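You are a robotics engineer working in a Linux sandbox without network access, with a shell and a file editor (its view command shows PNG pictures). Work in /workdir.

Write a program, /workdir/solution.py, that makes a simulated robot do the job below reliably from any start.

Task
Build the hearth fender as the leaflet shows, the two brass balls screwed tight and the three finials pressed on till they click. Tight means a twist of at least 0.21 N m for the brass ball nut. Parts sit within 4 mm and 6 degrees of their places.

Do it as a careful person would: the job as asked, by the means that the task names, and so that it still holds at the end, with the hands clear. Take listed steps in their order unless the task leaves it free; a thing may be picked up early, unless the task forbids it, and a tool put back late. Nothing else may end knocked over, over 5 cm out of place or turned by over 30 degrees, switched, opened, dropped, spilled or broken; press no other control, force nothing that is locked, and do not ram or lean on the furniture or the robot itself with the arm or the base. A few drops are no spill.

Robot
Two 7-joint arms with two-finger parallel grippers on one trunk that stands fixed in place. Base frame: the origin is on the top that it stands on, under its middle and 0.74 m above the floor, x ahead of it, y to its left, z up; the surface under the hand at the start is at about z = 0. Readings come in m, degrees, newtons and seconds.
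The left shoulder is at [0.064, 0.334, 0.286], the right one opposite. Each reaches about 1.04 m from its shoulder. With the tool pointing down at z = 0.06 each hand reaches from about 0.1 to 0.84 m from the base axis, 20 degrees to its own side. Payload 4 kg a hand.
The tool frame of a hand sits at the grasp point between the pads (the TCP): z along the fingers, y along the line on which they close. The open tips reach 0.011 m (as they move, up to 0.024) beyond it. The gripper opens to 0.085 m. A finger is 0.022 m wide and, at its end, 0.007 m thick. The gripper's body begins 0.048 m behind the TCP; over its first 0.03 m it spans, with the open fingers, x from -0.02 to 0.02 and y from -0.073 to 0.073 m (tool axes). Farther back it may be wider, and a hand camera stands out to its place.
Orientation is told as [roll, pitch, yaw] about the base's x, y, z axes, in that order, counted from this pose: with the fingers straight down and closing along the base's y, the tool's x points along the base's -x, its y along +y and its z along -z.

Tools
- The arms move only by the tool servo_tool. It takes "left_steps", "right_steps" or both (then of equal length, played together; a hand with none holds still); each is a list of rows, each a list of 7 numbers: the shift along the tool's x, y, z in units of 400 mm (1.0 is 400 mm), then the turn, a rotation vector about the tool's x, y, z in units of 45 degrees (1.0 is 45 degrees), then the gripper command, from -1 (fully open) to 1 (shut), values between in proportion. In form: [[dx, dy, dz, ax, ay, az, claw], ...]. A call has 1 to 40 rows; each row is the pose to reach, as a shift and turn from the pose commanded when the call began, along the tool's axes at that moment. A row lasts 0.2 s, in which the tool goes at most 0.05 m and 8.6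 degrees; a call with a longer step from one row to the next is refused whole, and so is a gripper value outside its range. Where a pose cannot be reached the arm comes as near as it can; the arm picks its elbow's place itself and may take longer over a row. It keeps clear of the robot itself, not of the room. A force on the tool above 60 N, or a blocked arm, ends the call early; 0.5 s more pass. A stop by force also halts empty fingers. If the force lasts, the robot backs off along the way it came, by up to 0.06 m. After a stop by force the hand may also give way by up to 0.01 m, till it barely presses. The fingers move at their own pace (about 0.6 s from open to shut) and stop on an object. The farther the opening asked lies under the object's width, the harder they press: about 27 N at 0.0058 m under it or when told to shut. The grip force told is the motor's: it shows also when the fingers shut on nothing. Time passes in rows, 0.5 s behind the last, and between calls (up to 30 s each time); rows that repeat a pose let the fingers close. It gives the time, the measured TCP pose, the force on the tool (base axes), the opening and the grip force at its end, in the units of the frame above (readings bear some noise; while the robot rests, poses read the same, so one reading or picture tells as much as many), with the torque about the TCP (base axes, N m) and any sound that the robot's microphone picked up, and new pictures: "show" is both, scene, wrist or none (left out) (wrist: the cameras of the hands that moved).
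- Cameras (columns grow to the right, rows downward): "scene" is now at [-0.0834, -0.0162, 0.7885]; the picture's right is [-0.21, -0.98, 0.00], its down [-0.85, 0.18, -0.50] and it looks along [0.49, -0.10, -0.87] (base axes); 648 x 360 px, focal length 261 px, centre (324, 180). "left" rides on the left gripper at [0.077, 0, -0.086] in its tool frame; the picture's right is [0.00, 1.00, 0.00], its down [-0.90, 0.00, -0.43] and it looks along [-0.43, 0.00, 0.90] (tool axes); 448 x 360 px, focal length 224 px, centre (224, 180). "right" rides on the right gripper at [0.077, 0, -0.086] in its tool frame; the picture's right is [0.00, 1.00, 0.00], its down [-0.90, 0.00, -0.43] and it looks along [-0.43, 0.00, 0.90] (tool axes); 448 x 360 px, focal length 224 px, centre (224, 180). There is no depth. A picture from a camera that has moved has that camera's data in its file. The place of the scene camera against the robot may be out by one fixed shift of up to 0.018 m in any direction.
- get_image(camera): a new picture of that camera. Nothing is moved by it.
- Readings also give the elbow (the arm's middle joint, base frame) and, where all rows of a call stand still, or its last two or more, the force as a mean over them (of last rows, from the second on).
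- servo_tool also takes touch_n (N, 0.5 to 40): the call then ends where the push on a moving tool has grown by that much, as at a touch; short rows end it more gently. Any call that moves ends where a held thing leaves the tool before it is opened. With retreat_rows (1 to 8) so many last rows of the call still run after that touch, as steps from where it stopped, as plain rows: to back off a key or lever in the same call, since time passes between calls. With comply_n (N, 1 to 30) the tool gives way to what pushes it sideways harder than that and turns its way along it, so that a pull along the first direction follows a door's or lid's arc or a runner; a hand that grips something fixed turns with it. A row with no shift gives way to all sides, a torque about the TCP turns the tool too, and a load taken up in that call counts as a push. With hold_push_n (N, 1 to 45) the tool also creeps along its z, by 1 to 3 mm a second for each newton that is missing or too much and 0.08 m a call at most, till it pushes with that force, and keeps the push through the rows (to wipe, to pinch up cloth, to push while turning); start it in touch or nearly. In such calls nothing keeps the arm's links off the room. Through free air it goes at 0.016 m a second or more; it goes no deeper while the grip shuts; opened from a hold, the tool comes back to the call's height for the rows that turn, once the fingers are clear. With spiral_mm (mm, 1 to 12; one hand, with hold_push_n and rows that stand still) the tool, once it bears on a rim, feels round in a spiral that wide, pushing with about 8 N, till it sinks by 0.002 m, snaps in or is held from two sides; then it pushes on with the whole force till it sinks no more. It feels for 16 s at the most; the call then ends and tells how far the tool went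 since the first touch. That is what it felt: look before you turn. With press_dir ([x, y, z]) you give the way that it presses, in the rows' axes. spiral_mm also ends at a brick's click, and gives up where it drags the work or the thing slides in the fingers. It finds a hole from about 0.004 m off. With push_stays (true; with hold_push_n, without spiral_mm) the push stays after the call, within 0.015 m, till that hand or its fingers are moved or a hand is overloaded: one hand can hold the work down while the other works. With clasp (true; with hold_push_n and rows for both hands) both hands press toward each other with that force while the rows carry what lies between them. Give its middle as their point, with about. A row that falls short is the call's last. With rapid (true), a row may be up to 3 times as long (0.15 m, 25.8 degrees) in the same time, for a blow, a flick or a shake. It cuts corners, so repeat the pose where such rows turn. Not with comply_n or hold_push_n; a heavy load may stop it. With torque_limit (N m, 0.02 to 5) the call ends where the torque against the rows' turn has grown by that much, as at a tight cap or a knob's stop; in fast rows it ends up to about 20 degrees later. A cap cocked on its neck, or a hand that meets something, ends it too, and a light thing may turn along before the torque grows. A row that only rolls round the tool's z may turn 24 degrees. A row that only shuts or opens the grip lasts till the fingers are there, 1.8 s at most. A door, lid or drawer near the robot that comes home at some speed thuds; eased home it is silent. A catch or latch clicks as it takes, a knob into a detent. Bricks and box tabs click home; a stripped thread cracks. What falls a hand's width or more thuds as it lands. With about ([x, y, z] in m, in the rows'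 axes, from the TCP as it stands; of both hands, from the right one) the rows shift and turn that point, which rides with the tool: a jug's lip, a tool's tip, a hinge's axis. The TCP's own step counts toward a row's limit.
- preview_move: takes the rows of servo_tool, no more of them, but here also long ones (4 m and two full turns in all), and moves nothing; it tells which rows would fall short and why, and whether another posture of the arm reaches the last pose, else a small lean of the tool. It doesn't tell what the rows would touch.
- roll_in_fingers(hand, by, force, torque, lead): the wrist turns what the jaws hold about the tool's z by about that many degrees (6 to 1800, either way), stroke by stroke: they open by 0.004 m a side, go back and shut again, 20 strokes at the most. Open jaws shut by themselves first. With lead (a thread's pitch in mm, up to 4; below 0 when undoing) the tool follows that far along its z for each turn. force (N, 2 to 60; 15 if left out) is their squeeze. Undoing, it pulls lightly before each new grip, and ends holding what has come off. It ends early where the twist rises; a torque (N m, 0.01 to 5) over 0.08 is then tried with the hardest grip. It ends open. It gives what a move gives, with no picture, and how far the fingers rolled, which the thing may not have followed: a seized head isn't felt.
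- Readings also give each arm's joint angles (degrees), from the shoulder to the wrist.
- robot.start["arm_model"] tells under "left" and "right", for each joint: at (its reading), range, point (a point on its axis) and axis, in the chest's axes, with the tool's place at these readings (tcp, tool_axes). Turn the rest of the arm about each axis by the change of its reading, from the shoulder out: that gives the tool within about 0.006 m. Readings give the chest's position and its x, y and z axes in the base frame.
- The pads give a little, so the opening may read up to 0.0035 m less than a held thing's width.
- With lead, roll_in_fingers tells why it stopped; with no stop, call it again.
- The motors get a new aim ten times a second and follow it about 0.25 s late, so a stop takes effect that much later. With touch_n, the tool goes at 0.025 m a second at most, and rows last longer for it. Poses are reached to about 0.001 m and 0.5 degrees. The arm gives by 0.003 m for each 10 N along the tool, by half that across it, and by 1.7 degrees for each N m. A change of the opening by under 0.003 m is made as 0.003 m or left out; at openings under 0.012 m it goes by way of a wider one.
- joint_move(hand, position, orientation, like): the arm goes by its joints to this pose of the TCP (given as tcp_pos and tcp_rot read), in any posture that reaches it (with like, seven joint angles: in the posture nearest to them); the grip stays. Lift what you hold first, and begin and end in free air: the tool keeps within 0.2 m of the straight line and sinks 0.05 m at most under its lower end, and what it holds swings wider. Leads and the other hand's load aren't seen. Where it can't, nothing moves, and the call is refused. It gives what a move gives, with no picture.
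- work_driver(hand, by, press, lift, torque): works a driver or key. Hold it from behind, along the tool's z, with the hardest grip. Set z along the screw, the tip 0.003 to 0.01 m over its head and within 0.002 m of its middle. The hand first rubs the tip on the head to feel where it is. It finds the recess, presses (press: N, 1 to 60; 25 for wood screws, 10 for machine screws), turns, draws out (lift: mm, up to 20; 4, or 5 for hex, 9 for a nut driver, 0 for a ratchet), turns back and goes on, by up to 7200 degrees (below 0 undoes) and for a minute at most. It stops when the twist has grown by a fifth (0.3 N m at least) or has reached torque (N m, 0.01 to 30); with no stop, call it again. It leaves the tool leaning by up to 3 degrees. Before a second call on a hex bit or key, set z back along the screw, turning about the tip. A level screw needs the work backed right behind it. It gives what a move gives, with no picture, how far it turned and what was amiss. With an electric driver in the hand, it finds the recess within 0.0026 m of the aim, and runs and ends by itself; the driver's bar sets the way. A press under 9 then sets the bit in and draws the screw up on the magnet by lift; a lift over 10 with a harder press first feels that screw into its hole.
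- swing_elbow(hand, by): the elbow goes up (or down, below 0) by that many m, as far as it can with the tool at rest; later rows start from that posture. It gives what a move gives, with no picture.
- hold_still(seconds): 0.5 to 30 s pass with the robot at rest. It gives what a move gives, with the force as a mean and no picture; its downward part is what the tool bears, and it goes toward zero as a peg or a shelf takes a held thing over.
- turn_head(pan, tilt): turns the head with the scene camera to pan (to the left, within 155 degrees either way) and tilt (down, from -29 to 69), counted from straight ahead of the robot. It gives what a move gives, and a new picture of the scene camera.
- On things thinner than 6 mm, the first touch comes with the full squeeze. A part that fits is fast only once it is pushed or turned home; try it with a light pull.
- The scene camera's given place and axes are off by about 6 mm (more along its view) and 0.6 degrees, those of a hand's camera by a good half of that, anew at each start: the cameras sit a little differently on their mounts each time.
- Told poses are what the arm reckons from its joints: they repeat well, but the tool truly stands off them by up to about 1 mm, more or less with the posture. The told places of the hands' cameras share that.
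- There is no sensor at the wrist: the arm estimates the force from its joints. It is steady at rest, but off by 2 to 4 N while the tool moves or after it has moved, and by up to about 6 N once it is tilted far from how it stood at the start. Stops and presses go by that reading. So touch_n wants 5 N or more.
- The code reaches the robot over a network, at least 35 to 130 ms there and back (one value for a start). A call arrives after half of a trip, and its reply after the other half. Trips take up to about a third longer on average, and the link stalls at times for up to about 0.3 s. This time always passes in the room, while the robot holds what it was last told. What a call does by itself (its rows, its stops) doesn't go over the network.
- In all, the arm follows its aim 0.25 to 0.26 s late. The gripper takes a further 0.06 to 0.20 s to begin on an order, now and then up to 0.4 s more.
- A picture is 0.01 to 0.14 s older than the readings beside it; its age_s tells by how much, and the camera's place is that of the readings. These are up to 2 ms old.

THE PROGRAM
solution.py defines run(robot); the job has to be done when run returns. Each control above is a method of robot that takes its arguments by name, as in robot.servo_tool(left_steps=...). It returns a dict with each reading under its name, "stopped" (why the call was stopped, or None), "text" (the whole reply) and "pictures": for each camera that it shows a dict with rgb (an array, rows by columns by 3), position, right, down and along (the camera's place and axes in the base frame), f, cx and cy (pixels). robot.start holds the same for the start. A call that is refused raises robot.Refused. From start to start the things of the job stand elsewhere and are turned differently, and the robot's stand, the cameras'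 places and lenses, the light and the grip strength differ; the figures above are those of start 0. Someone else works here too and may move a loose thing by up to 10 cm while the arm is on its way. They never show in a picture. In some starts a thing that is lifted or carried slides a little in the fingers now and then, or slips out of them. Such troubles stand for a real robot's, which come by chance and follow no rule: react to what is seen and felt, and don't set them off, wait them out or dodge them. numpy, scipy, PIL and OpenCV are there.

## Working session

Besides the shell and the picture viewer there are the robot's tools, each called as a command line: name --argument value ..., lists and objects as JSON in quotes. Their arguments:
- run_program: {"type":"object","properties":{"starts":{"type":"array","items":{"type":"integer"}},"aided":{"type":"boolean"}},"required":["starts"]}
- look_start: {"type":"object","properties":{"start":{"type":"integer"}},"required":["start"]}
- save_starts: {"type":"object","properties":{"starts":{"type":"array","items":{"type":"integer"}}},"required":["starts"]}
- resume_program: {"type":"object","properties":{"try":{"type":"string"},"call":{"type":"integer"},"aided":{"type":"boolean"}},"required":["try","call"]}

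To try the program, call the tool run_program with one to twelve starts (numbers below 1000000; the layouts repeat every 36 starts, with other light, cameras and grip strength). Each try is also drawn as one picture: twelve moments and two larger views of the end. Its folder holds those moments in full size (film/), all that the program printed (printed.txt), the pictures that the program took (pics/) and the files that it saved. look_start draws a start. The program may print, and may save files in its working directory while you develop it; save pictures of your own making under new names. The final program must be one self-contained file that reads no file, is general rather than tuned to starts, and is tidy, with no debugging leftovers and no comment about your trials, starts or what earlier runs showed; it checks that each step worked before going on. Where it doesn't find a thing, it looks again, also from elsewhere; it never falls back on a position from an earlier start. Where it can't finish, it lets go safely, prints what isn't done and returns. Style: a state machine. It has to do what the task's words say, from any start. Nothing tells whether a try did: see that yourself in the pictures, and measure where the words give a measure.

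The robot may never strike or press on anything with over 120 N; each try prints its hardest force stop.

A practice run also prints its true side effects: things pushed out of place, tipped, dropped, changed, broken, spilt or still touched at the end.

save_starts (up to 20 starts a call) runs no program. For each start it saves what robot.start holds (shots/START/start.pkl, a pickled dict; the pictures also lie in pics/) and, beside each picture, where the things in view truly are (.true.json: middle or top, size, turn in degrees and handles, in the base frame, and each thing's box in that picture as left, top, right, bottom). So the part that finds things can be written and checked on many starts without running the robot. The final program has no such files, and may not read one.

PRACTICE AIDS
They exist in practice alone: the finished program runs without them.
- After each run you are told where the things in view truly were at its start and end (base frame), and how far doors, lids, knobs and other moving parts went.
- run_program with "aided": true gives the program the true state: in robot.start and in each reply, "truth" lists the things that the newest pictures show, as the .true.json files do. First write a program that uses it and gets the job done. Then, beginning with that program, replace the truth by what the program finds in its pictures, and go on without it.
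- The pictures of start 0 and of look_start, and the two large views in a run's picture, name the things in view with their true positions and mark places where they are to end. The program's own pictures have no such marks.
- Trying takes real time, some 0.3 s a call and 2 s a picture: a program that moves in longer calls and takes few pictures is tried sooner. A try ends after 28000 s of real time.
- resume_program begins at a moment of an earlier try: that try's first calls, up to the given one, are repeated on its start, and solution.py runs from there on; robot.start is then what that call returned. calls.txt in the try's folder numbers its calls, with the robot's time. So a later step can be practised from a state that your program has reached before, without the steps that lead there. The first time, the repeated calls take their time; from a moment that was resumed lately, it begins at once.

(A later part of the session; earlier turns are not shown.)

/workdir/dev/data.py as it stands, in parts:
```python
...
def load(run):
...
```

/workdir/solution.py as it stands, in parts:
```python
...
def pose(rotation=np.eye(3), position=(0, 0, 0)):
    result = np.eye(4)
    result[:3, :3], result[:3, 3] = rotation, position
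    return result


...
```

View /tmp/w/m/t1.png

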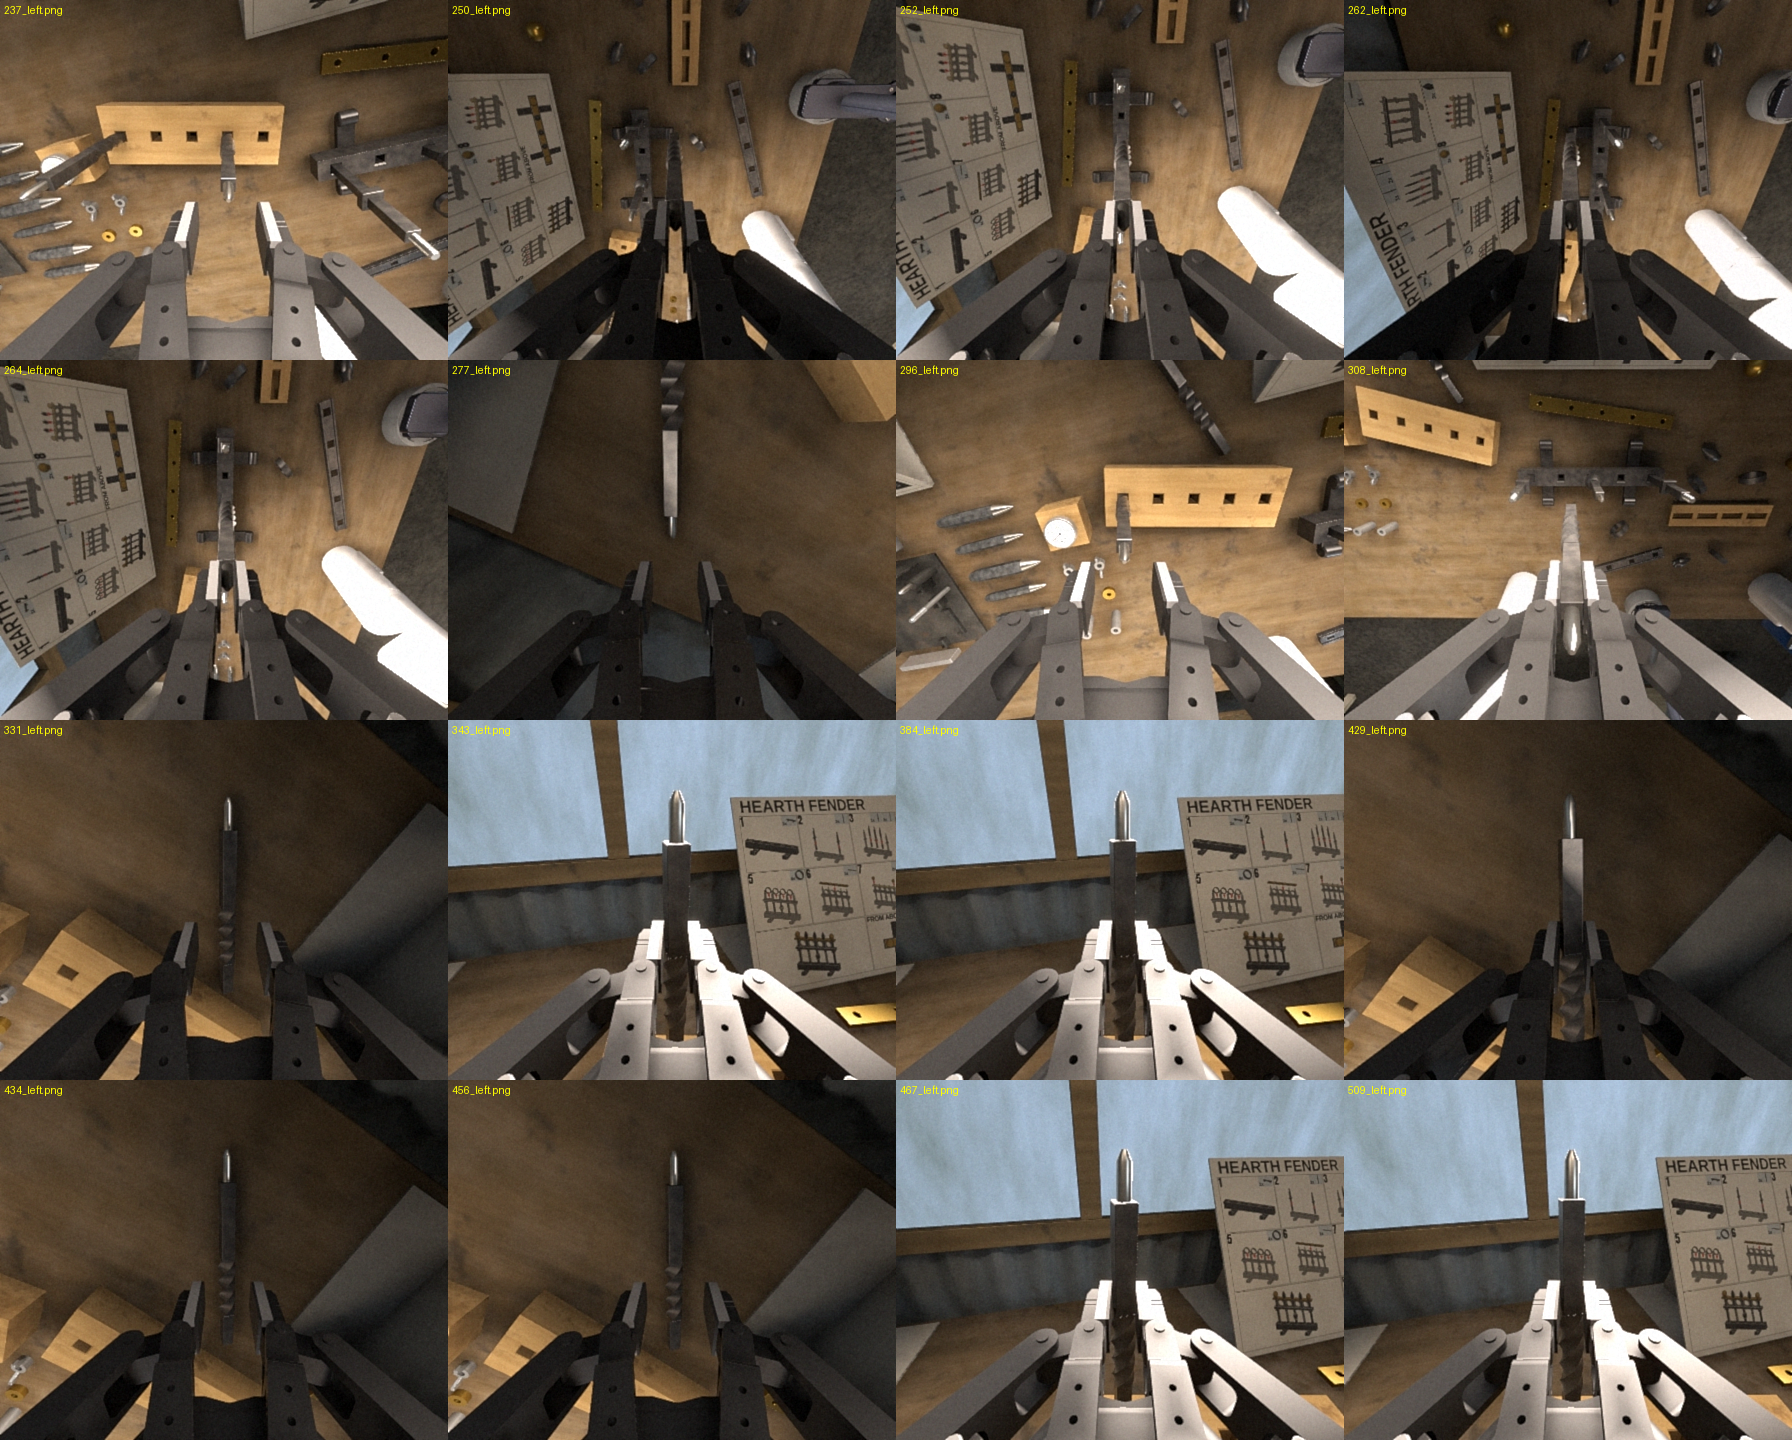

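View /tmp/w/m/t2.png

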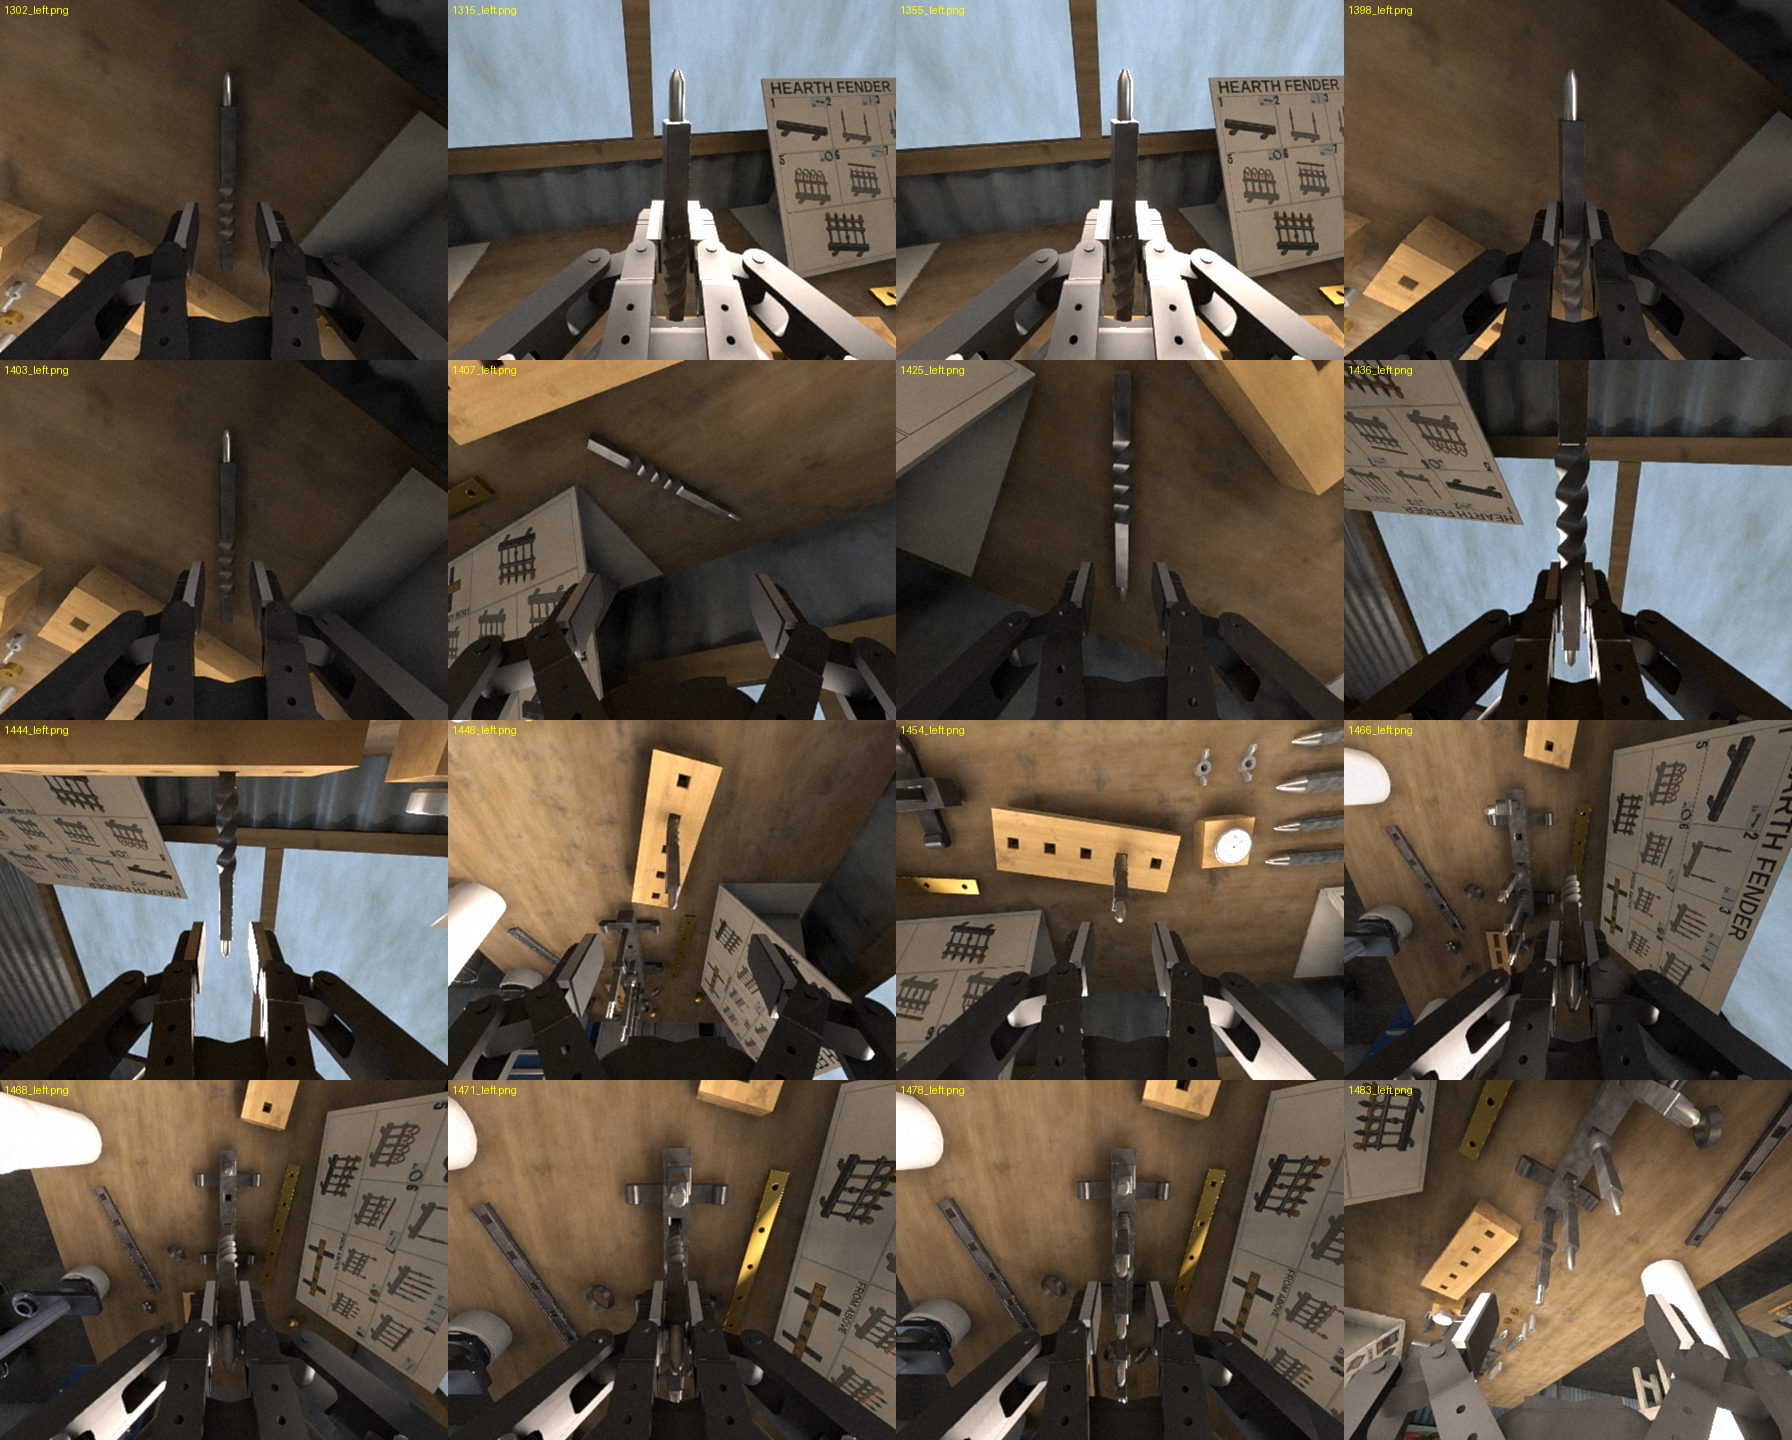

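```bash
cd /workdir && grep -n "failed" src/f_plans.py; sed -n 1,330p src/f_plans.py
```

```text
177:    """Plans the moves of one part, with a margin around the hand. It avoids the reaches that have failed."""
179:    def __init__(self, scene, arms, part, failed, margin=3 * MM):
180:        self.scene, self.arms, self.part, self.failed, self.margin = scene, arms, part, failed, margin
185:        return any(other is arm and np.less(apart(tool, at), (0.01, 8)).all() for other, at in self.failed)
# ----------------------------------------------------------------------------- plans

APPROACH, TIP_ROOM = 0.07, 1.5 * MM
FROM_ABOVE = pose(TOOL_DOWN)
BALANCE = 92 * MM       # a bar's centre of mass, over its foot


@functools.cache
def twins(shape):
    """The turns that leave a part looking the same."""
    if shape in RAILS:
        turns = [np.eye(4), turn(EZ, 180)]
        return np.array(turns + [t @ shift(z=RAIL_THICKNESS) @ turn(EX, 180) for t in turns if shape is BRASS])
    turns = [turn(EZ, a) for a in range(0, 360, 90 if shape in BARS else 15)]
    return np.array(turns + [t @ turn(EX, 180) for t in turns if shape is RING])


def levelled(shape, at):
    """The pose of a lying part, rolled about its axis till its y axis is level."""
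    if shape in RAILS or abs(at[2, 2]) > 0.97:
        return at
    return aimed(at[:3, 2], -EZ, at[:3, 3])


class Hold:
    """A way to hold a part: the point between the pads with the tool's axes, and how deep it lies in the fingers."""

    def __init__(self, frame, width, depth, cost, lever=0.0):
        self.frame, self.width, self.depth, self.cost, self.lever = frame, width * MM, depth * MM, cost, lever
        self.tool = frame @ shift(z=self.depth - tip_reach(self.width))

    def clears(self, shape):
        """Whether only the pads touch the part."""
        hand = Obstacles([Thing(hand_shape(round(self.width / MM) + 3), self.tool)])
        return hand.clearance(shape.spheres[None, :, :3], shape.spheres[:, 3])[0] > 0


@functools.cache
def holds(shape):
    def leaning(x, z, *leans):
        return [(shift(x * MM, 0, z * MM) @ turn(EY, lean) @ FROM_ABOVE, abs(lean))
                for lean in sorted({*leans, *(-np.array(leans))})]

    some = 0, 15, 25, 35, 45, 55, 65
    if shape in BARS:
        spots = [(160, 19, 0), (166, 12, 0.2), (140, 14, 0.3), (90 if shape is POST else 115, 11, 0.5), (42, 11, 2)]
        ways = [Hold(frame, 12, depth, cost, abs(z * MM - BALANCE))
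                for z, depth, cost in spots for frame, _ in leaning(0, z, *some, 75, 90, 110)]
    elif shape in RAILS:
        ways = [Hold(frame, 26 if shape is CHANNEL else 24, 6, abs(x) / 30 + lean / 20, abs(x) * MM)
                for x in (0, 15, -15, 30, -30, 48, -48) for frame, lean in leaning(x, 7, *some[:4])]
    elif shape is RING:
        ways = [Hold(turn(EX, 90) @ shift(z=RING_RADIUS) @ FROM_ABOVE, 12, depth, cost)
                for depth, cost in ((24, 0), (14, 0.4))]
        ways += [Hold(frame, 47, 8, 1) for frame, _ in leaning(0, 3, *some, 75, 90)]
    else:
        height, width, depth = (BALL_MIDDLE, 31, 10) if shape is NUT else (BUD_BELLY, 24, 8)
        ways = [Hold(frame, width, depth, 0) for frame, _ in leaning(0, height / MM, *some, 75, 90, 115, 135)]
    return [hold for hold in ways if hold.clears(shape)]


def awkwardness(tools):
    """The cost of leaning a tool, and of tilting the line on which its fingers close."""
    lean, tilt = angle(tools[..., :3, 2], -EZ), np.abs(tools[..., 2, 1])
    return np.where((lean < 93) & (tilt < 0.75), (lean / 48) ** 2 + 5 * tilt, np.inf)


def finger_ends(side, width):
    """The outer corners of the two finger tips in the tool frame, so far to each side."""
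    return list(itertools.product((-11 * MM, 11 * MM), (-side, side), [tip_reach(width)]))


def off_the_bench(tool, width):
    """The tool, raised in the plane between its fingers where their tips would meet the bench."""
    corners, up = finger_ends(width / 2 + 14 * MM, width), EZ - tool[2, 1] * tool[:3, 1]
    return shift(*up / up[2] * max(0.0, TIP_ROOM - carry(tool, corners)[:, 2].min())) @ tool


class Reach:
    """The straight stretches of an arm from free air to a part and back, with the fingers' opening."""

    def __init__(self, arm, poses, postures, opening, cost):
        self.arm, self.poses, self.postures, self.opening, self.cost = arm, poses, postures, opening, cost


class Station:
    """A pose of a part, from which it is lifted by rise or to which it is lowered, maybe from aside."""

    def __init__(self, planner, shape, at, rise, taking, aside=0.0):
        self.planner, self.shape, self.pose, self.rise, self.taking = planner, shape, at, rise, taking
        self.aside, self.reaches = aside, {}

    def grips(self):
        """The ways to take the part here, the easiest first: (cost, hold, tool in the part's frame)."""
        found, lying = [], np.hypot(*self.pose[:2, 2])
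        for hold in (h for h in holds(self.shape) if h.lever * lying < 0.052):
            tools = self.pose @ twins(self.shape) @ hold.tool
            for tool, cost in zip(tools, awkwardness(tools)):
                if cost < 4:
                    raised = off_the_bench(tool, hold.width)
                    bite = hold.depth + (raised - tool)[:3, 3] @ tool[:3, 2]
                    if bite > 2.5 * MM and raised[2, 3] - tool[2, 3] < 8 * MM:
                        cost += hold.cost + 40 * hold.lever * lying + max(0, 1 - bite / (5 * MM))
                        found.append((cost, hold, inverse(self.pose) @ raised))
        return sorted(found, key=lambda grip: grip[0])

    def reach(self, arm, tool, width):
        key = arm.side, np.round(tool[:3] * 2000).astype(int).tobytes()
        if key not in self.reaches:
            self.reaches[key] = self.solve(arm, tool, width)
        return self.reaches[key]

    def solve(self, arm, tool, width):
        """Near the end of the arm's reach the stretches are cut short."""
        back = APPROACH if arm.chain.spans(tool @ shift(z=-APPROACH - 0.01)) else 0.03
        rise = self.rise if arm.chain.spans(shift(z=self.rise + 0.01) @ tool) else self.rise - 0.015
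        top = shift(*rise * EZ + self.aside) @ tool
        poses = [tool @ shift(z=-back), tool, top][::1 if self.taking else -1]
        if not all(arm.chain.spans(p) for p in poses) or self.planner.shuns(arm, tool):
            return None
        room, need = self.planner.rooms[arm], self.planner.margin
        upward = [between(tool, top, z / rise) for z in (0, 0.012, 0.028, *np.arange(0.05, rise, 0.03))]
        backward = [tool @ shift(z=-z) for z in np.minimum((0, 0.012, 0.028, 0.048, APPROACH), back)]
        shut = room.around(hand_shape(round(width / MM)).spheres, upward).min()
        openings = []
        for k, play in enumerate(((24, 14, 8) if self.taking else (16, 8)) if shut > need else ()):
            free = min(shut, room.around(hand_shape(round(width / MM) + play).spheres, backward).min())
            if free > need:
                openings.append((0.3 * k + max(0, 1 - free / (8 * MM)), width + play * MM))
        if not openings:
            return None
        way = poses[:1] + [p for a, b in zip(poses, poses[1:]) for p in line(a, b, 0.08)]
        postures, strain = arm.postures_along(way, room)
        if not len(postures):
            return None
        cost, opening = min(openings)
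        return Reach(arm, poses, postures, opening, cost + strain + (back < APPROACH or rise < self.rise))

    def can_take(self):
        return any(self.reach(arm, self.pose @ grip, hold.width)
                   for _, hold, grip in self.grips for arm in self.planner.arms)

    def leaving(self, arm, grip, width, limit=np.inf):
        """The best reach that leaves the part here, held with this tool pose in its frame: (cost, reach, twin)."""
        tools, best = self.pose @ twins(self.shape) @ grip, None
        costs = awkwardness(tools)
        for k in np.argsort(costs):
            if not costs[k] < limit:
                break
            reach = self.reach(arm, tools[k], width)
            if reach and costs[k] + reach.cost < limit:
                best = costs[k] + reach.cost, reach, twins(self.shape)[k]
                limit = best[0] - 0.1
        return best


class Move:
    """A part's way from where it lies to a goal, which is a slot of the fender or a place to regrip it."""

    def __init__(self, part, hold, grip, pick, start, goal, slot, cost):
        self.part, self.hold, self.grip, self.pick, self.arm = part, hold, grip, pick, pick.arm
        self.start, self.goal, self.slot, self.cost, self.tries = start, goal, slot, cost, 0

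    @property
    def is_held(self):
        return -5 * MM < self.arm.gap - self.hold.width < 6 * MM

    @property
    def entry(self):
        """So high over its goal the part meets what it goes into or onto."""
        in_rack = self.part.shape in BARS and self.goal[2, 2] > 0.9
        return self.slot.entry if self.slot else (RACK_TOP - RACK_FLOOR) * in_rack


class Planner:
    """Plans the moves of one part, with a margin around the hand. It avoids the reaches that have failed."""

    def __init__(self, scene, arms, part, failed, margin=3 * MM):
        self.scene, self.arms, self.part, self.failed, self.margin = scene, arms, part, failed, margin
        self.others = scene.without(part)
        self.rooms = {arm: Room(arm, self.others, scene, berth=BERTH if margin > MM else BERTH / 2) for arm in arms}

    def shuns(self, arm, tool):
        return any(other is arm and np.less(apart(tool, at), (0.01, 8)).all() for other, at in self.failed)

    def station(self, at, taking):
        """A pose on the bench, in the bar block or on the fender."""
        shape, base = self.part.shape, self.scene.base
        rise = 0.07 if shape in BARS and at[2, 2] > 0.9 else 0.055
        if (np.abs(carry(inverse(base.pose) @ at, shape.middle)[:2]) < (0.145, 0.016)).all():
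            rise = max(rise, PIN_TOP + 0.03 - carry(at, shape.vertices)[:, 2].min())
        return Station(self, shape, levelled(shape, at), rise, taking)

    def start(self):
        """Where the part is taken. A lying bar with no room over it is taken aslant, and rolls to suit the pads."""
        level = self.station(self.part.pose, True)
        rolls = (0, 15, -15, 25, -25) if level.shape in BARS and level.pose[2, 2] < 0.5 and self.margin < MM else ()
        stations = (Station(self, level.shape, level.pose @ turn(EZ, roll), level.rise, True) for roll in rolls)
        return next(filter(Station.can_take, stations), level)

    def seat(self, slot):
        return Station(self, slot.shape, self.scene.seat(slot), slot.rise, False)

    @staticmethod
    def suits(slot, hold):
        """Nuts are turned about the tool's axis, rails must hang level, and rings go in when held by their faces."""
        if slot.shape is NUT:
            return hold.frame[2, 2] < -0.999
        if slot.shape in RAILS:
            return hold.lever < 0.035
        return slot.shape is not RING or hold.width < 0.02

    def transfer(self, start, end, slot=None, limit=9.0):
        """The best move between two stations."""
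        grips = [(cost + awkwardness(end.pose @ twins(end.shape) @ grip).min(), cost, hold, grip)
                 for cost, hold, grip in start.grips if slot is None or self.suits(slot, hold)]
        best = None
        for least, cost, hold, grip in sorted(grips, key=lambda g: g[0]):
            if least + 0.8 > limit:
                break
            for arm in self.arms:
                pick = start.reach(arm, start.pose @ grip, hold.width)
                put = pick and end.leaving(arm, grip, hold.width, limit - cost - pick.cost)
                if put:
                    limit = cost + pick.cost + put[0]
                    best = Move(self.part, hold, grip, pick, start.pose, end.pose, slot, limit)
        return best

    def free_spots(self):
        """Roomy places on the bench that lie well for both arms, or for one of them."""
        grid = np.stack(np.meshgrid(np.arange(0.1, 0.8, 0.025), np.arange(-0.7, 0.7, 0.025), 0.0), -1).reshape(-1, 3)
        grid = grid[self.scene.bench.contains(grid, 0.08)]
        stalks = grid[:, None] + np.outer((0.015, 0.06, 0.12), EZ)
        free = np.minimum(Obstacles(self.others + [MAST]).clearance(stalks, np.zeros(3), 0.1),
                          self.scene.clutter.clearance(stalks, np.zeros(3), 0.1))
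        stretch = [np.abs(np.linalg.norm((grid - arm.chain.shoulder)[:, :2], axis=1) - 0.47) for arm in self.arms]
        costs, spots = [np.where(free > 0.04, s - 2 * free, np.inf) for s in (np.max(stretch, 0), *stretch)], []
        for cost in costs * 4:
            if np.isfinite(cost.min()):
                spots.append(grid[cost.argmin()])
                for other in costs:
                    other[np.linalg.norm(grid - spots[-1], axis=1) < 0.07] = np.inf
        return spots

    def resting_places(self, any_way=False):
        """Groups of poses in which the part can be set down."""
        shape = self.part.shape
        if shape in BARS:
            holes = [Thing(shape, rack.pose @ shift(x * MM, 0, RACK_FLOOR))
                     for rack in self.scene.of(RACK) for x in RACK_PLACES]
            yield [hole.pose for hole in holes if not blockers(hole, 0.07, self.scene.loose(), self.part)]
        steady = [rest for rest in rests(shape) if (shape not in BARS or rest[2, 2] < 0.5)]
        room = self.rooms[self.arms[0]]
        for spot in self.free_spots():
            poses = [shift(*spot) @ turn(EZ, yaw) @ rest for rest in steady[:2 if shape is FINIAL or any_way else 1]
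                     for yaw in range(0, 360, 30 if abs(rest[2, 2]) < 0.9 or shape in RAILS else 360)]
            lifted = [shift(z=0.02) @ at for at in poses]
            yield [at for at, free in zip(poses, room.around(shape.spheres, lifted))
                   if free > 0.015 and self.scene.bench.contains(carry(at, shape.vertices), 0.04).all()]

    def tipping(self, hold):
        """A bench pose to which the upright bar in the fingers can be tipped over its foot, and the reach for it."""
        arm, shape, pivot = self.arms[0], self.part.shape, inverse(hold.tool) @ hold.frame
        swivelled = max((pivot @ turn(EY, degrees) @ inverse(pivot) @ arm.load.pose for degrees in (90, -90)),
                        key=lambda load: load[2, 2])
        length = np.linalg.norm((arm.load.pose - pivot)[:3, 3])
        for at in (p for places in self.resting_places() for p in places if p[2, 2] < 0.5):
            over = shift(z=hold.depth) @ levelled(shape, at)        # the finger tips stand out under the bar
            station = Station(self, shape, over, length + 0.02, False, -length * at[:3, 2])
            found = station.leaving(arm, inverse(swivelled), hold.width, 5)
            if found:
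                return at, found[1]
        return None, None

    def direct(self, slot):
        return self.transfer(self.start, self.seat(slot), slot)

    def by_regrip(self, slot):
        """The first of two moves, between which the part is set down. Without a slot, a move out of the way."""
        seat, best, limit = slot and self.seat(slot), None, 16.0
        for places in self.resting_places(any_way=not slot) if self.start.can_take() else ():
            for at in (p for p in places if not np.less(apart(p, self.part.pose), (0.06, 20 if slot else 200)).all()):
                second = seat and self.transfer(self.station(at, True), seat, slot, min(7.0, limit - 2))
                rest = second.cost if second else 0
                first = (second or not slot) and self.transfer(self.start, self.station(at, False), None, limit - rest)
                if first:
                    best, limit = first, first.cost + rest
            if best:
                break
        return best

    def ways_out(self):
        """The shifts by which the part can slide, those that end with most room first; a long one goes lengthwise."""
        part, room, found = self.part, self.rooms[self.arms[0]], []
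        centres, radii = carry(part.pose, part.shape.spheres[:, :3]), part.shape.spheres[:, 3]
        solids = room.things, room.body, room.column, self.scene.clutter
        slides = [(0.045 + ((part.middle - centres) @ way).max()) * way for way in map(heading, range(0, 360, 15))]
        if part.shape not in ROUND:
            length = part.pose[:3, 0 if part.shape in RAILS else 2]
            slides = np.outer((0.08, -0.08, 0.04, -0.04), length).clip((-1, -1, 0))
        for slide in slides:
            stations = centres + np.linspace(0, 1, 12)[:, None, None] * slide
            free = np.min([s.clearance(stations, radii) for s in solids], 0)
            if free.min() > min(free[0], 0) - 2 * MM and self.scene.bench.contains(part.middle + slide, 0.06):
                at_end = np.min([s.clearance(stations[-1][:, None], np.zeros(1)) for s in solids], 0)
                found.append((-at_end.mean(), len(found), slide))
        return [slide for _, _, slide in sorted(found)]

    def behind(self, azimuth):
        """Tool poses with the shut finger tips just behind the part, the easiest for a push first."""
        way, side, hand, tools = heading(azimuth), heading(azimuth + 90), hand_shape(0).spheres, []
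        corners = carry(self.part.pose, self.part.shape.vertices)
        rear = (corners @ way).min()
        heights = corners[corners @ way < rear + 0.05, 2]
        axes = [-EZ] + [slope * heading(k) - EZ for slope in (0.45, 1, 1.7) for k in range(0, 360, 45)]
        for share, axis, x in itertools.product((0.2, 0.55), axes, (side, -side, way, -way)):
            tips = carry(aimed(axis, x), finger_ends(7 * MM, 0))
            tools.append(aimed(axis, x, (rear - (tips @ way).max() - 4 * MM) * way
                               + (self.part.middle - tips.mean(0)) @ side * side
                               + (heights.min() + share * np.ptp(heights) - tips[:, 2].min()) * EZ))
        for solids, need in ((Obstacles([self.part]), 0), (self.rooms[self.arms[0]].things, self.margin)):
            centres = carry(np.reshape(tools, (-1, 4, 4)), hand[:, :3])
            tools = list(itertools.compress(tools, solids.clearance(centres, hand[:, 3], MM) > need))
        return tools

    def handles(self, slide, behind):
        """Tool poses and openings for a slide: round the leading end of a long part, or shut behind the part."""
        part, azimuth = self.part, round(np.degrees(np.arctan2(slide[1], slide[0])))
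```

```bash
cd /workdir && grep -n "def watch_load" -A42 src/g_sight.py; grep -n "def watch_part" -A30 src/g_sight.py; cat runs/032_start297/pics/343_left.json; ls runs/032_start297/pics | grep -v png | head -5; grep -n "^class Picture" -A45 src/c1_pictures.py; grep -n "RACK" src/*.py | head -30
```

```text
243:    def watch_load(self, arm):
244-        """Fit the pose of the part in the fingers, which may have slid."""
245-        self.step_aside(arm)
246-        self.fit_load(arm, self.picture(arm))
247-
248-    def fit_load(self, arm, picture):
249-        held, tool = arm.held, arm.tool
250-        adjust([held], [picture], freedom(0.3, 0.6, 0.3, 0.4, 0.2, 0.5), 2 * MM, self.scene.things, tool)
251-        arm.load.pose = inverse(tool) @ held.pose
252-        if held.shape is CHANNEL:
253-            arm.load.pose[1, 3] = 0     # the pads centre it; it hides the fender, which would show the camera's error
254-
255-    def watch_fender(self, arm, picture, guides):
256-        """Fit the fender by the parts that guide the one in the fingers. Tells whether it is still there."""
257-        scene = self.scene
258-        base, start, others = scene.base.pose, guides[0].pose, scene.without(*guides) + [arm.held]
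259-        adjust(guides, [picture], freedom(3, 3, 0.3, 0.2, 0.2, 1.5), 3 * MM, others)
260-        edges = support(guides, picture, others)
261-        is_borne_out = edges > min(0.3 + 0.06 * apart(start, guides[0].pose)[0] / MM, 0.7)
262-        scene.put_fender(guides[0].pose @ inverse(start) @ base if is_borne_out else base)
263-        others = scene.without(scene.base) + [arm.held]
264-        sums = [pixel_sums(Thing(shape, scene.base.pose), picture, others) for shape in (BASE, FEET)]
265-        return edges > 0.62 or all(pixels < 150 or filled > 0.55 * pixels for filled, pixels, _, _ in sums)
208:    def watch_part(self, part, picture):
209-        """Fit a part that is about to be taken. Tells whether it, or the block that it stands in, is still there."""
210-        scene = self.scene
211-        racks = scene.of(RACK) if scene.stands_in_rack(part) else []
212-        for thing in (part, *racks):
213-            fit, others = Thing(thing.shape, thing.pose), scene.without(thing)
214-            play = freedom(4, 4, 0.3, 0.4, 0.4, 2) if racks else freedom(8, 8, 0.3, 0.2, 0.2, 8)
215-            adjust([fit], [picture], play, 4 * MM, others)
216-            if (np.linalg.norm(fit.middle - thing.middle) < (4 if racks else 6.5) * MM
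217-                    and apart(fit.pose, thing.pose)[1] < 7 and likeness(fit, [picture], others)[0] > 0.5):
218-                if thing is part:       # a finial is seen here at a grazing angle, and has been studied before
219-                    part.pose = between(part.pose, fit.pose, 0.4 if part.shape is FINIAL else 1)
220-                return True
221-        return False
222-
223-    def step_aside(self, arm):
224-        """Shift the hand to where its camera sees the part in the fingers against the bare bench."""
225-        scene, load, room = self.scene, arm.load, Room(arm, self.scene.things, self.scene)
226-        alike = Obstacles([thing for thing in scene.things if thing.shape.tone == load.shape.tone])
227-        corners, options = carry(load.pose, scattered(load.shape.vertices, 30)), []
228-        for distance, azimuth in [(0, 0), *itertools.product((0.05, 0.1), range(0, 360, 45))]:
229-            tool = shift(*distance * heading(azimuth)) @ arm.tool
230-            eye = carry(tool, CAMERA_MOUNT[:3, 3])
231-            rays = carry(tool, corners) - eye
232-            ground = eye + rays * eye[2] / np.maximum(-rays[:, 2:], 1e-3)
233-            blind = alike.hides(eye, ground, 0.012).any(0) | ~scene.bench.contains(ground)
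234-            blind |= scene.clutter.clearance(ground[:, None], 0.0) < 0.015
235-            options.append((blind.mean() + 1.5 * distance, len(options), tool))
236-        for _, k, tool in sorted(options):
237-            way = line(arm.tool, tool, 0.02)
238-            q, reached = arm.chain.follow(arm.q[None], tool)
{"position": [0.3624, 0.5418, 0.2678], "right": [-0.2281, -0.9736, -0.004], "down": [-0.4194, 0.1019, -0.9021], "along": [0.8787, -0.2041, -0.4316], "f": 223.7, "cx": 224.0, "cy": 180.0, "age_s": 0.024}000_left.json
000_right.json
000_scene.json
005_scene.json
006_scene.json
47:class Picture:
48-    """A picture with its camera's pose, and the robot's own parts masked out."""
49-
50-    def __init__(self, data, camera, robot_parts, bench=None):
51-        self.camera, self.rgb, self.focal = camera, np.array(data["rgb"], np.uint8), data["f"]
52-        self.centre = np.array([data["cx"], data["cy"]]) - 0.5
53-        axes = np.column_stack([data["right"], data["down"], data["along"]])
54-        self.told = pose(Rotation.from_matrix(axes).as_matrix(), data["position"])
55-        self.develop()
56-        self.clear = self.over_bench = np.ones(self.rgb.shape[:2], np.float32)
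57-        self.clear = 1 - self.silhouette(robot_parts, 3)
58-        if bench is not None:
59-            self.over_bench = self.silhouette([bench.top])
60-        self.clear[[0, 1, -2, -1]] = self.clear[:, [0, 1, -2, -1]] = 0
61-
62-    def develop(self):
63-        """Take up the camera's newest calibration."""
64-        self.pose = self.told @ self.camera.error
65-        self.eye = self.pose[:3, 3]
66-
67-    def local(self, points):
68-        return (points - self.eye) @ self.pose[:3, :3]
69-
70-    def project(self, points):
71-        local = self.local(points)
72-        return np.where(local[..., 2:] > 0.01, self.centre + self.focal * local[..., :2]
73-                        / np.maximum(local[..., 2:], 0.01), -1e3)
74-
75-    def rays(self, uv):
76-        return np.concatenate([(uv - self.centre) / self.focal, np.ones_like(uv[..., :1])], -1) @ self.pose[:3, :3].T
77-
78-    def shows(self, uv):
79-        return lookup(self.clear, uv) > 0.99
80-
81-    def polygon(self, points):
82-        """The convex outline of some points, cut off at the lens."""
83-        local = self.local(points)
84-        ahead, behind = local[local[:, 2] > 0.012], local[local[:, 2] <= 0.012]
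85-        share = (ahead[:, None, 2:] - 0.012) / (ahead[:, None, 2:] - behind[:, 2:])
86-        local = np.vstack([ahead, (ahead[:, None] + share * (behind - ahead[:, None])).reshape(-1, 3)])
87-        uv = np.float32(self.centre + self.focal * local[:, :2] / local[:, 2:])
88-        return cv2.convexHull(uv) if len(uv) else None
89-
90-    def silhouette(self, things, grow=0):
91-        """The pixels that the things cover, grown or shrunk by some pixels."""
92-        mask = np.zeros(self.clear.shape, np.uint8)
src/b1_shapes.py:78:RACK_PLACES = (-96, -48, 0, 48, 96)
src/b1_shapes.py:79:BASE_TOP, SOCKET_FLOOR, RACK_TOP, RACK_FLOOR = 46 * MM, 16 * MM, 40 * MM, 8 * MM
src/b1_shapes.py:120:RACK = Shape("bar block", "wood", [box((-120, 120), (-40, 40), (0, 40))])
src/b1_shapes.py:124:FIXTURES = {BASE: 1, RACK: 1, RING_BLOCK: 1}
src/c3_search.py:377:    row = Thing(RACK, shift(z=0.09) @ rack.pose)
src/c3_search.py:384:    bars = [Thing(TWISTED, rack.pose @ shift(x * MM, 0, RACK_FLOOR)) for x in RACK_PLACES]
src/d_scene.py:99:        if thing.shape in ROUND and self.of(RACK):
src/d_scene.py:100:            way = (self.of(RACK)[0].middle - self.base.middle) * (1, 1, 0)
src/d_scene.py:136:        for rack in self.of(RACK):
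src/d_scene.py:144:            rack.shape.distance(carry(inverse(rack.pose), thing.pose[None, :3, 3]))[0] < 0 for rack in self.of(RACK))
src/d_scene.py:169:            riders = standing if thing.shape is RACK else []
src/f_plans.py:173:        return self.slot.entry if self.slot else (RACK_TOP - RACK_FLOOR) * in_rack
src/f_plans.py:251:            holes = [Thing(shape, rack.pose @ shift(x * MM, 0, RACK_FLOOR))
src/f_plans.py:252:                     for rack in self.scene.of(RACK) for x in RACK_PLACES]
src/g_sight.py:99:        for rack in scene.of(RACK) if scene.loose(*BARS) or any(map(scene.missing, BARS)) else ():
src/g_sight.py:163:        scene.search([RACK, RING_BLOCK], pictures, place - 0.25, place + 0.25)
src/g_sight.py:164:        if any(np.linalg.norm(rack.middle - place) < 0.22 for rack in scene.of(RACK)):
src/g_sight.py:211:        racks = scene.of(RACK) if scene.stands_in_rack(part) else []
```

```bash
cd /workdir && grep -n "CAMERA_MOUNT *=" -A2 solution.py; python3 - <<'E'
import json,glob,numpy as np,runpy
S=runpy.run_path('solution.py')
M=S['CAMERA_MOUNT']; pose=S['pose']
np.set_printoptions(precision=4,suppress=True,linewidth=150)
def tool(n):
    d=json.load(open(glob.glob(f'runs/032_start297/pics/{n:03d}_left.json')[0]))
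    return pose(np.column_stack([d['right'],d['down'],d['along']]),d['position'])@np.linalg.inv(M)
holes=np.array([0.449,0.4705])+np.outer([-96,-48,0,48,96],[np.cos(np.radians(77)),np.sin(np.radians(77))])/1000
print(holes)
for pick,puts in ((331,(343,384,429)),(456,(467,509,553)),(580,(592,633,678)),(751,(766,807,854)),(881,(891,932,977)),(1003,(1016,1057,1102)),(1173,(1188,1228,1276)),(1302,(1315,1355,1398)),(1425,(1436,1444))):
    T=tool(pick); y=T[:3,1]; ax=np.cross(y,[0,0,1]); ax/=np.linalg.norm(ax); 
    if ax[0]<0: ax=-ax
    loc=T[:3,:3].T@ax
    print('pick',pick,T[:3,3],'z',T[:3,2],'y',y)
    for n in puts:
        U=tool(n); a=U[:3,:3]@loc
        k=np.linalg.norm(holes-U[:2,3],axis=1).argmin()
        print('    ',n,U[:3,3],'z',U[:3,2],'bar axis',a,'hole',k,(U[:2,3]-holes[k])*1000)
E
```

```text
1421:CAMERA_MOUNT = pose(np.column_stack([EY, unit((-0.9027, 0, -0.4302)), unit((-0.4302, 0, 0.9027))]),
1422-                    (0.077, 0, -0.086))
1423-HOVERING, PARKED = np.radians([[0, -6, 0, 58, 0, 110, 0], [-20, -20, -22, 60, 0, 60, 0]])
[[0.4274 0.377 ]
 [0.4382 0.4237]
 [0.449  0.4705]
 [0.4598 0.5173]
 [0.4706 0.564 ]]
pick 331 [0.5949 0.4733 0.0924] z [ 0.0039 -0.0054 -1.    ] y [ 0.4974 -0.8675  0.0066]
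     343 [0.4461 0.5225 0.1907] z [ 0.9737 -0.2281 -0.0015] bar axis [ 0.0013 -0.0043  1.0001] hole 3 [-13.7074   5.2369]
     384 [0.4458 0.5222 0.1912] z [ 0.9735 -0.2285  0.0016] bar axis [-0.0039 -0.0127  0.9999] hole 3 [-14.022    4.9416]
     429 [0.6143 0.482  0.0767] z [-0.0008  0.0049 -1.    ] bar axis [0.8699 0.4933 0.0011] hole 3 [154.4596 -35.2316]
pick 456 [0.615  0.4842 0.0924] z [-0.0026 -0.0068 -1.    ] y [ 0.48   -0.8772  0.0047]
     467 [0.4559 0.5692 0.1913] z [ 0.9728 -0.2318  0.0002] bar axis [-0.0063 -0.0018  0.9999] hole 4 [-14.6576   5.1657]
     509 [0.4568 0.5685 0.1913] z [ 0.9724 -0.2335  0.0006] bar axis [-0.0088 -0.0099  0.9999] hole 4 [-13.802    4.4395]
     553 [0.6127 0.4831 0.0778] z [-0.0052  0.003  -1.    ] bar axis [0.8677 0.497  0.0025] hole 3 [152.9398 -34.1817]
pick 580 [0.6173 0.4876 0.0921] z [-0.0014  0.0051 -1.    ] y [-0.5002  0.8659  0.0051]
     592 [0.4454 0.5225 0.1945] z [ 0.9734 -0.2291  0.0026] bar axis [-0.0019 -0.0027  1.0001] hole 3 [-14.4372   5.2372]
     633 [0.4456 0.5219 0.1947] z [ 0.9724 -0.2334 -0.0037] bar axis [ 0.0043 -0.0039  1.    ] hole 3 [-14.2428   4.5869]
     678 [0.5814 0.5193 0.0781] z [-0.0007 -0.0006 -1.    ] bar axis [ 0.868   0.4967 -0.0022] hole 4 [110.779  -44.7516]
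pick 751 [0.6148 0.481  0.0919] z [ 0.0007 -0.0013 -1.    ] y [ 0.4561 -0.8899  0.0015]
     766 [0.4453 0.5222 0.1911] z [ 0.973  -0.2309  0.0028] bar axis [-0.0034 -0.0021  1.0001] hole 3 [-14.4588   4.9264]
     807 [0.4449 0.5223 0.1908] z [ 0.9734 -0.2293 -0.0038] bar axis [ 0.0024 -0.0059  1.    ] hole 3 [-14.8669   5.0608]
     854 [0.613  0.4819 0.0775] z [-0.0018 -0.0108 -0.9999] bar axis [ 0.867   0.4983 -0.007 ] hole 3 [153.1904 -35.3655]
pick 881 [0.6146 0.4851 0.0915] z [-0.001   0.0055 -1.    ] y [-0.4851  0.8745  0.0052]
     891 [0.4461 0.5225 0.1945] z [ 0.9735 -0.2289 -0.0001] bar axis [0.0024 0.0015 1.    ] hole 3 [-13.7241   5.1933]
     932 [0.4453 0.5221 0.1951] z [ 0.9724 -0.233   0.0077] bar axis [-0.0067 -0.0019  1.    ] hole 3 [-14.5171   4.8751]
     977 [0.5817 0.5192 0.0766] z [-0.001  -0.0093 -1.    ] bar axis [ 0.8706  0.4919 -0.0073] hole 4 [111.1489 -44.8644]
pick 1003 [0.6145 0.4819 0.0917] z [ 0.0003  0.0001 -1.    ] y [ 0.4656 -0.885  -0.0001]
     1016 [0.4567 0.5695 0.191 ] z [ 0.9722 -0.2344  0.0017] bar axis [-0.0011  0.0013  1.    ] hole 4 [-13.8824   5.4952]
     1057 [0.4571 0.5684 0.1915] z [ 0.9727 -0.2321  0.0045] bar axis [-0.0077 -0.0134  0.9998] hole 4 [-13.5316   4.3254]
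     1102 [0.6131 0.483  0.077 ] z [ 0.0017 -0.0052 -1.    ] bar axis [ 0.8715  0.4903 -0.0013] hole 3 [153.3413 -34.268 ]
pick 1173 [0.6134 0.4844 0.0927] z [ 0.001  -0.0006 -1.    ] y [ 0.4918 -0.8707  0.001 ]
     1188 [0.4458 0.5234 0.1907] z [ 0.9733 -0.2293 -0.001 ] bar axis [ 0.001  -0.0024  1.    ] hole 3 [-14.0198   6.0874]
     1228 [0.4456 0.5217 0.1913] z [ 0.9721 -0.2345  0.0005] bar axis [-0.0035 -0.0148  0.9999] hole 3 [-14.1816   4.3895]
     1276 [0.614  0.4832 0.0774] z [ 0.0022 -0.0063 -0.9999] bar axis [ 0.8714  0.4907 -0.0018] hole 3 [154.1966 -34.0944]
pick 1302 [0.6149 0.4855 0.0917] z [ 0.0031 -0.0009 -1.0001] y [ 0.4834 -0.8754  0.0022]
     1315 [0.457  0.5697 0.1919] z [ 0.9725 -0.2328 -0.0003] bar axis [0.0028 0.0004 1.    ] hole 4 [-13.5996   5.6626]
     1355 [0.4567 0.5692 0.1914] z [ 0.9728 -0.2313  0.0002] bar axis [ 0.0005 -0.0066  1.    ] hole 4 [-13.9049   5.1353]
     1398 [0.6127 0.4829 0.0777] z [-0.0023 -0.0095 -0.9999] bar axis [ 0.8701  0.4927 -0.0089] hole 3 [152.9065 -34.3315]
pick 1425 [0.6176 0.4861 0.0926] z [ 0.0035 -0.002  -1.    ] y [-0.4931  0.8699 -0.0035]
     1436 [0.4444 0.5225 0.1956] z [ 0.9731 -0.2303  0.0008] bar axis [0.0018 0.0021 1.    ] hole 3 [-15.4211   5.2216]
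     1444 [0.3756 0.538  0.1353] z [ 0.9732 -0.2295 -0.0025] bar axis [0.0057 0.0045 1.    ] hole 3 [-84.208   20.7794]
```

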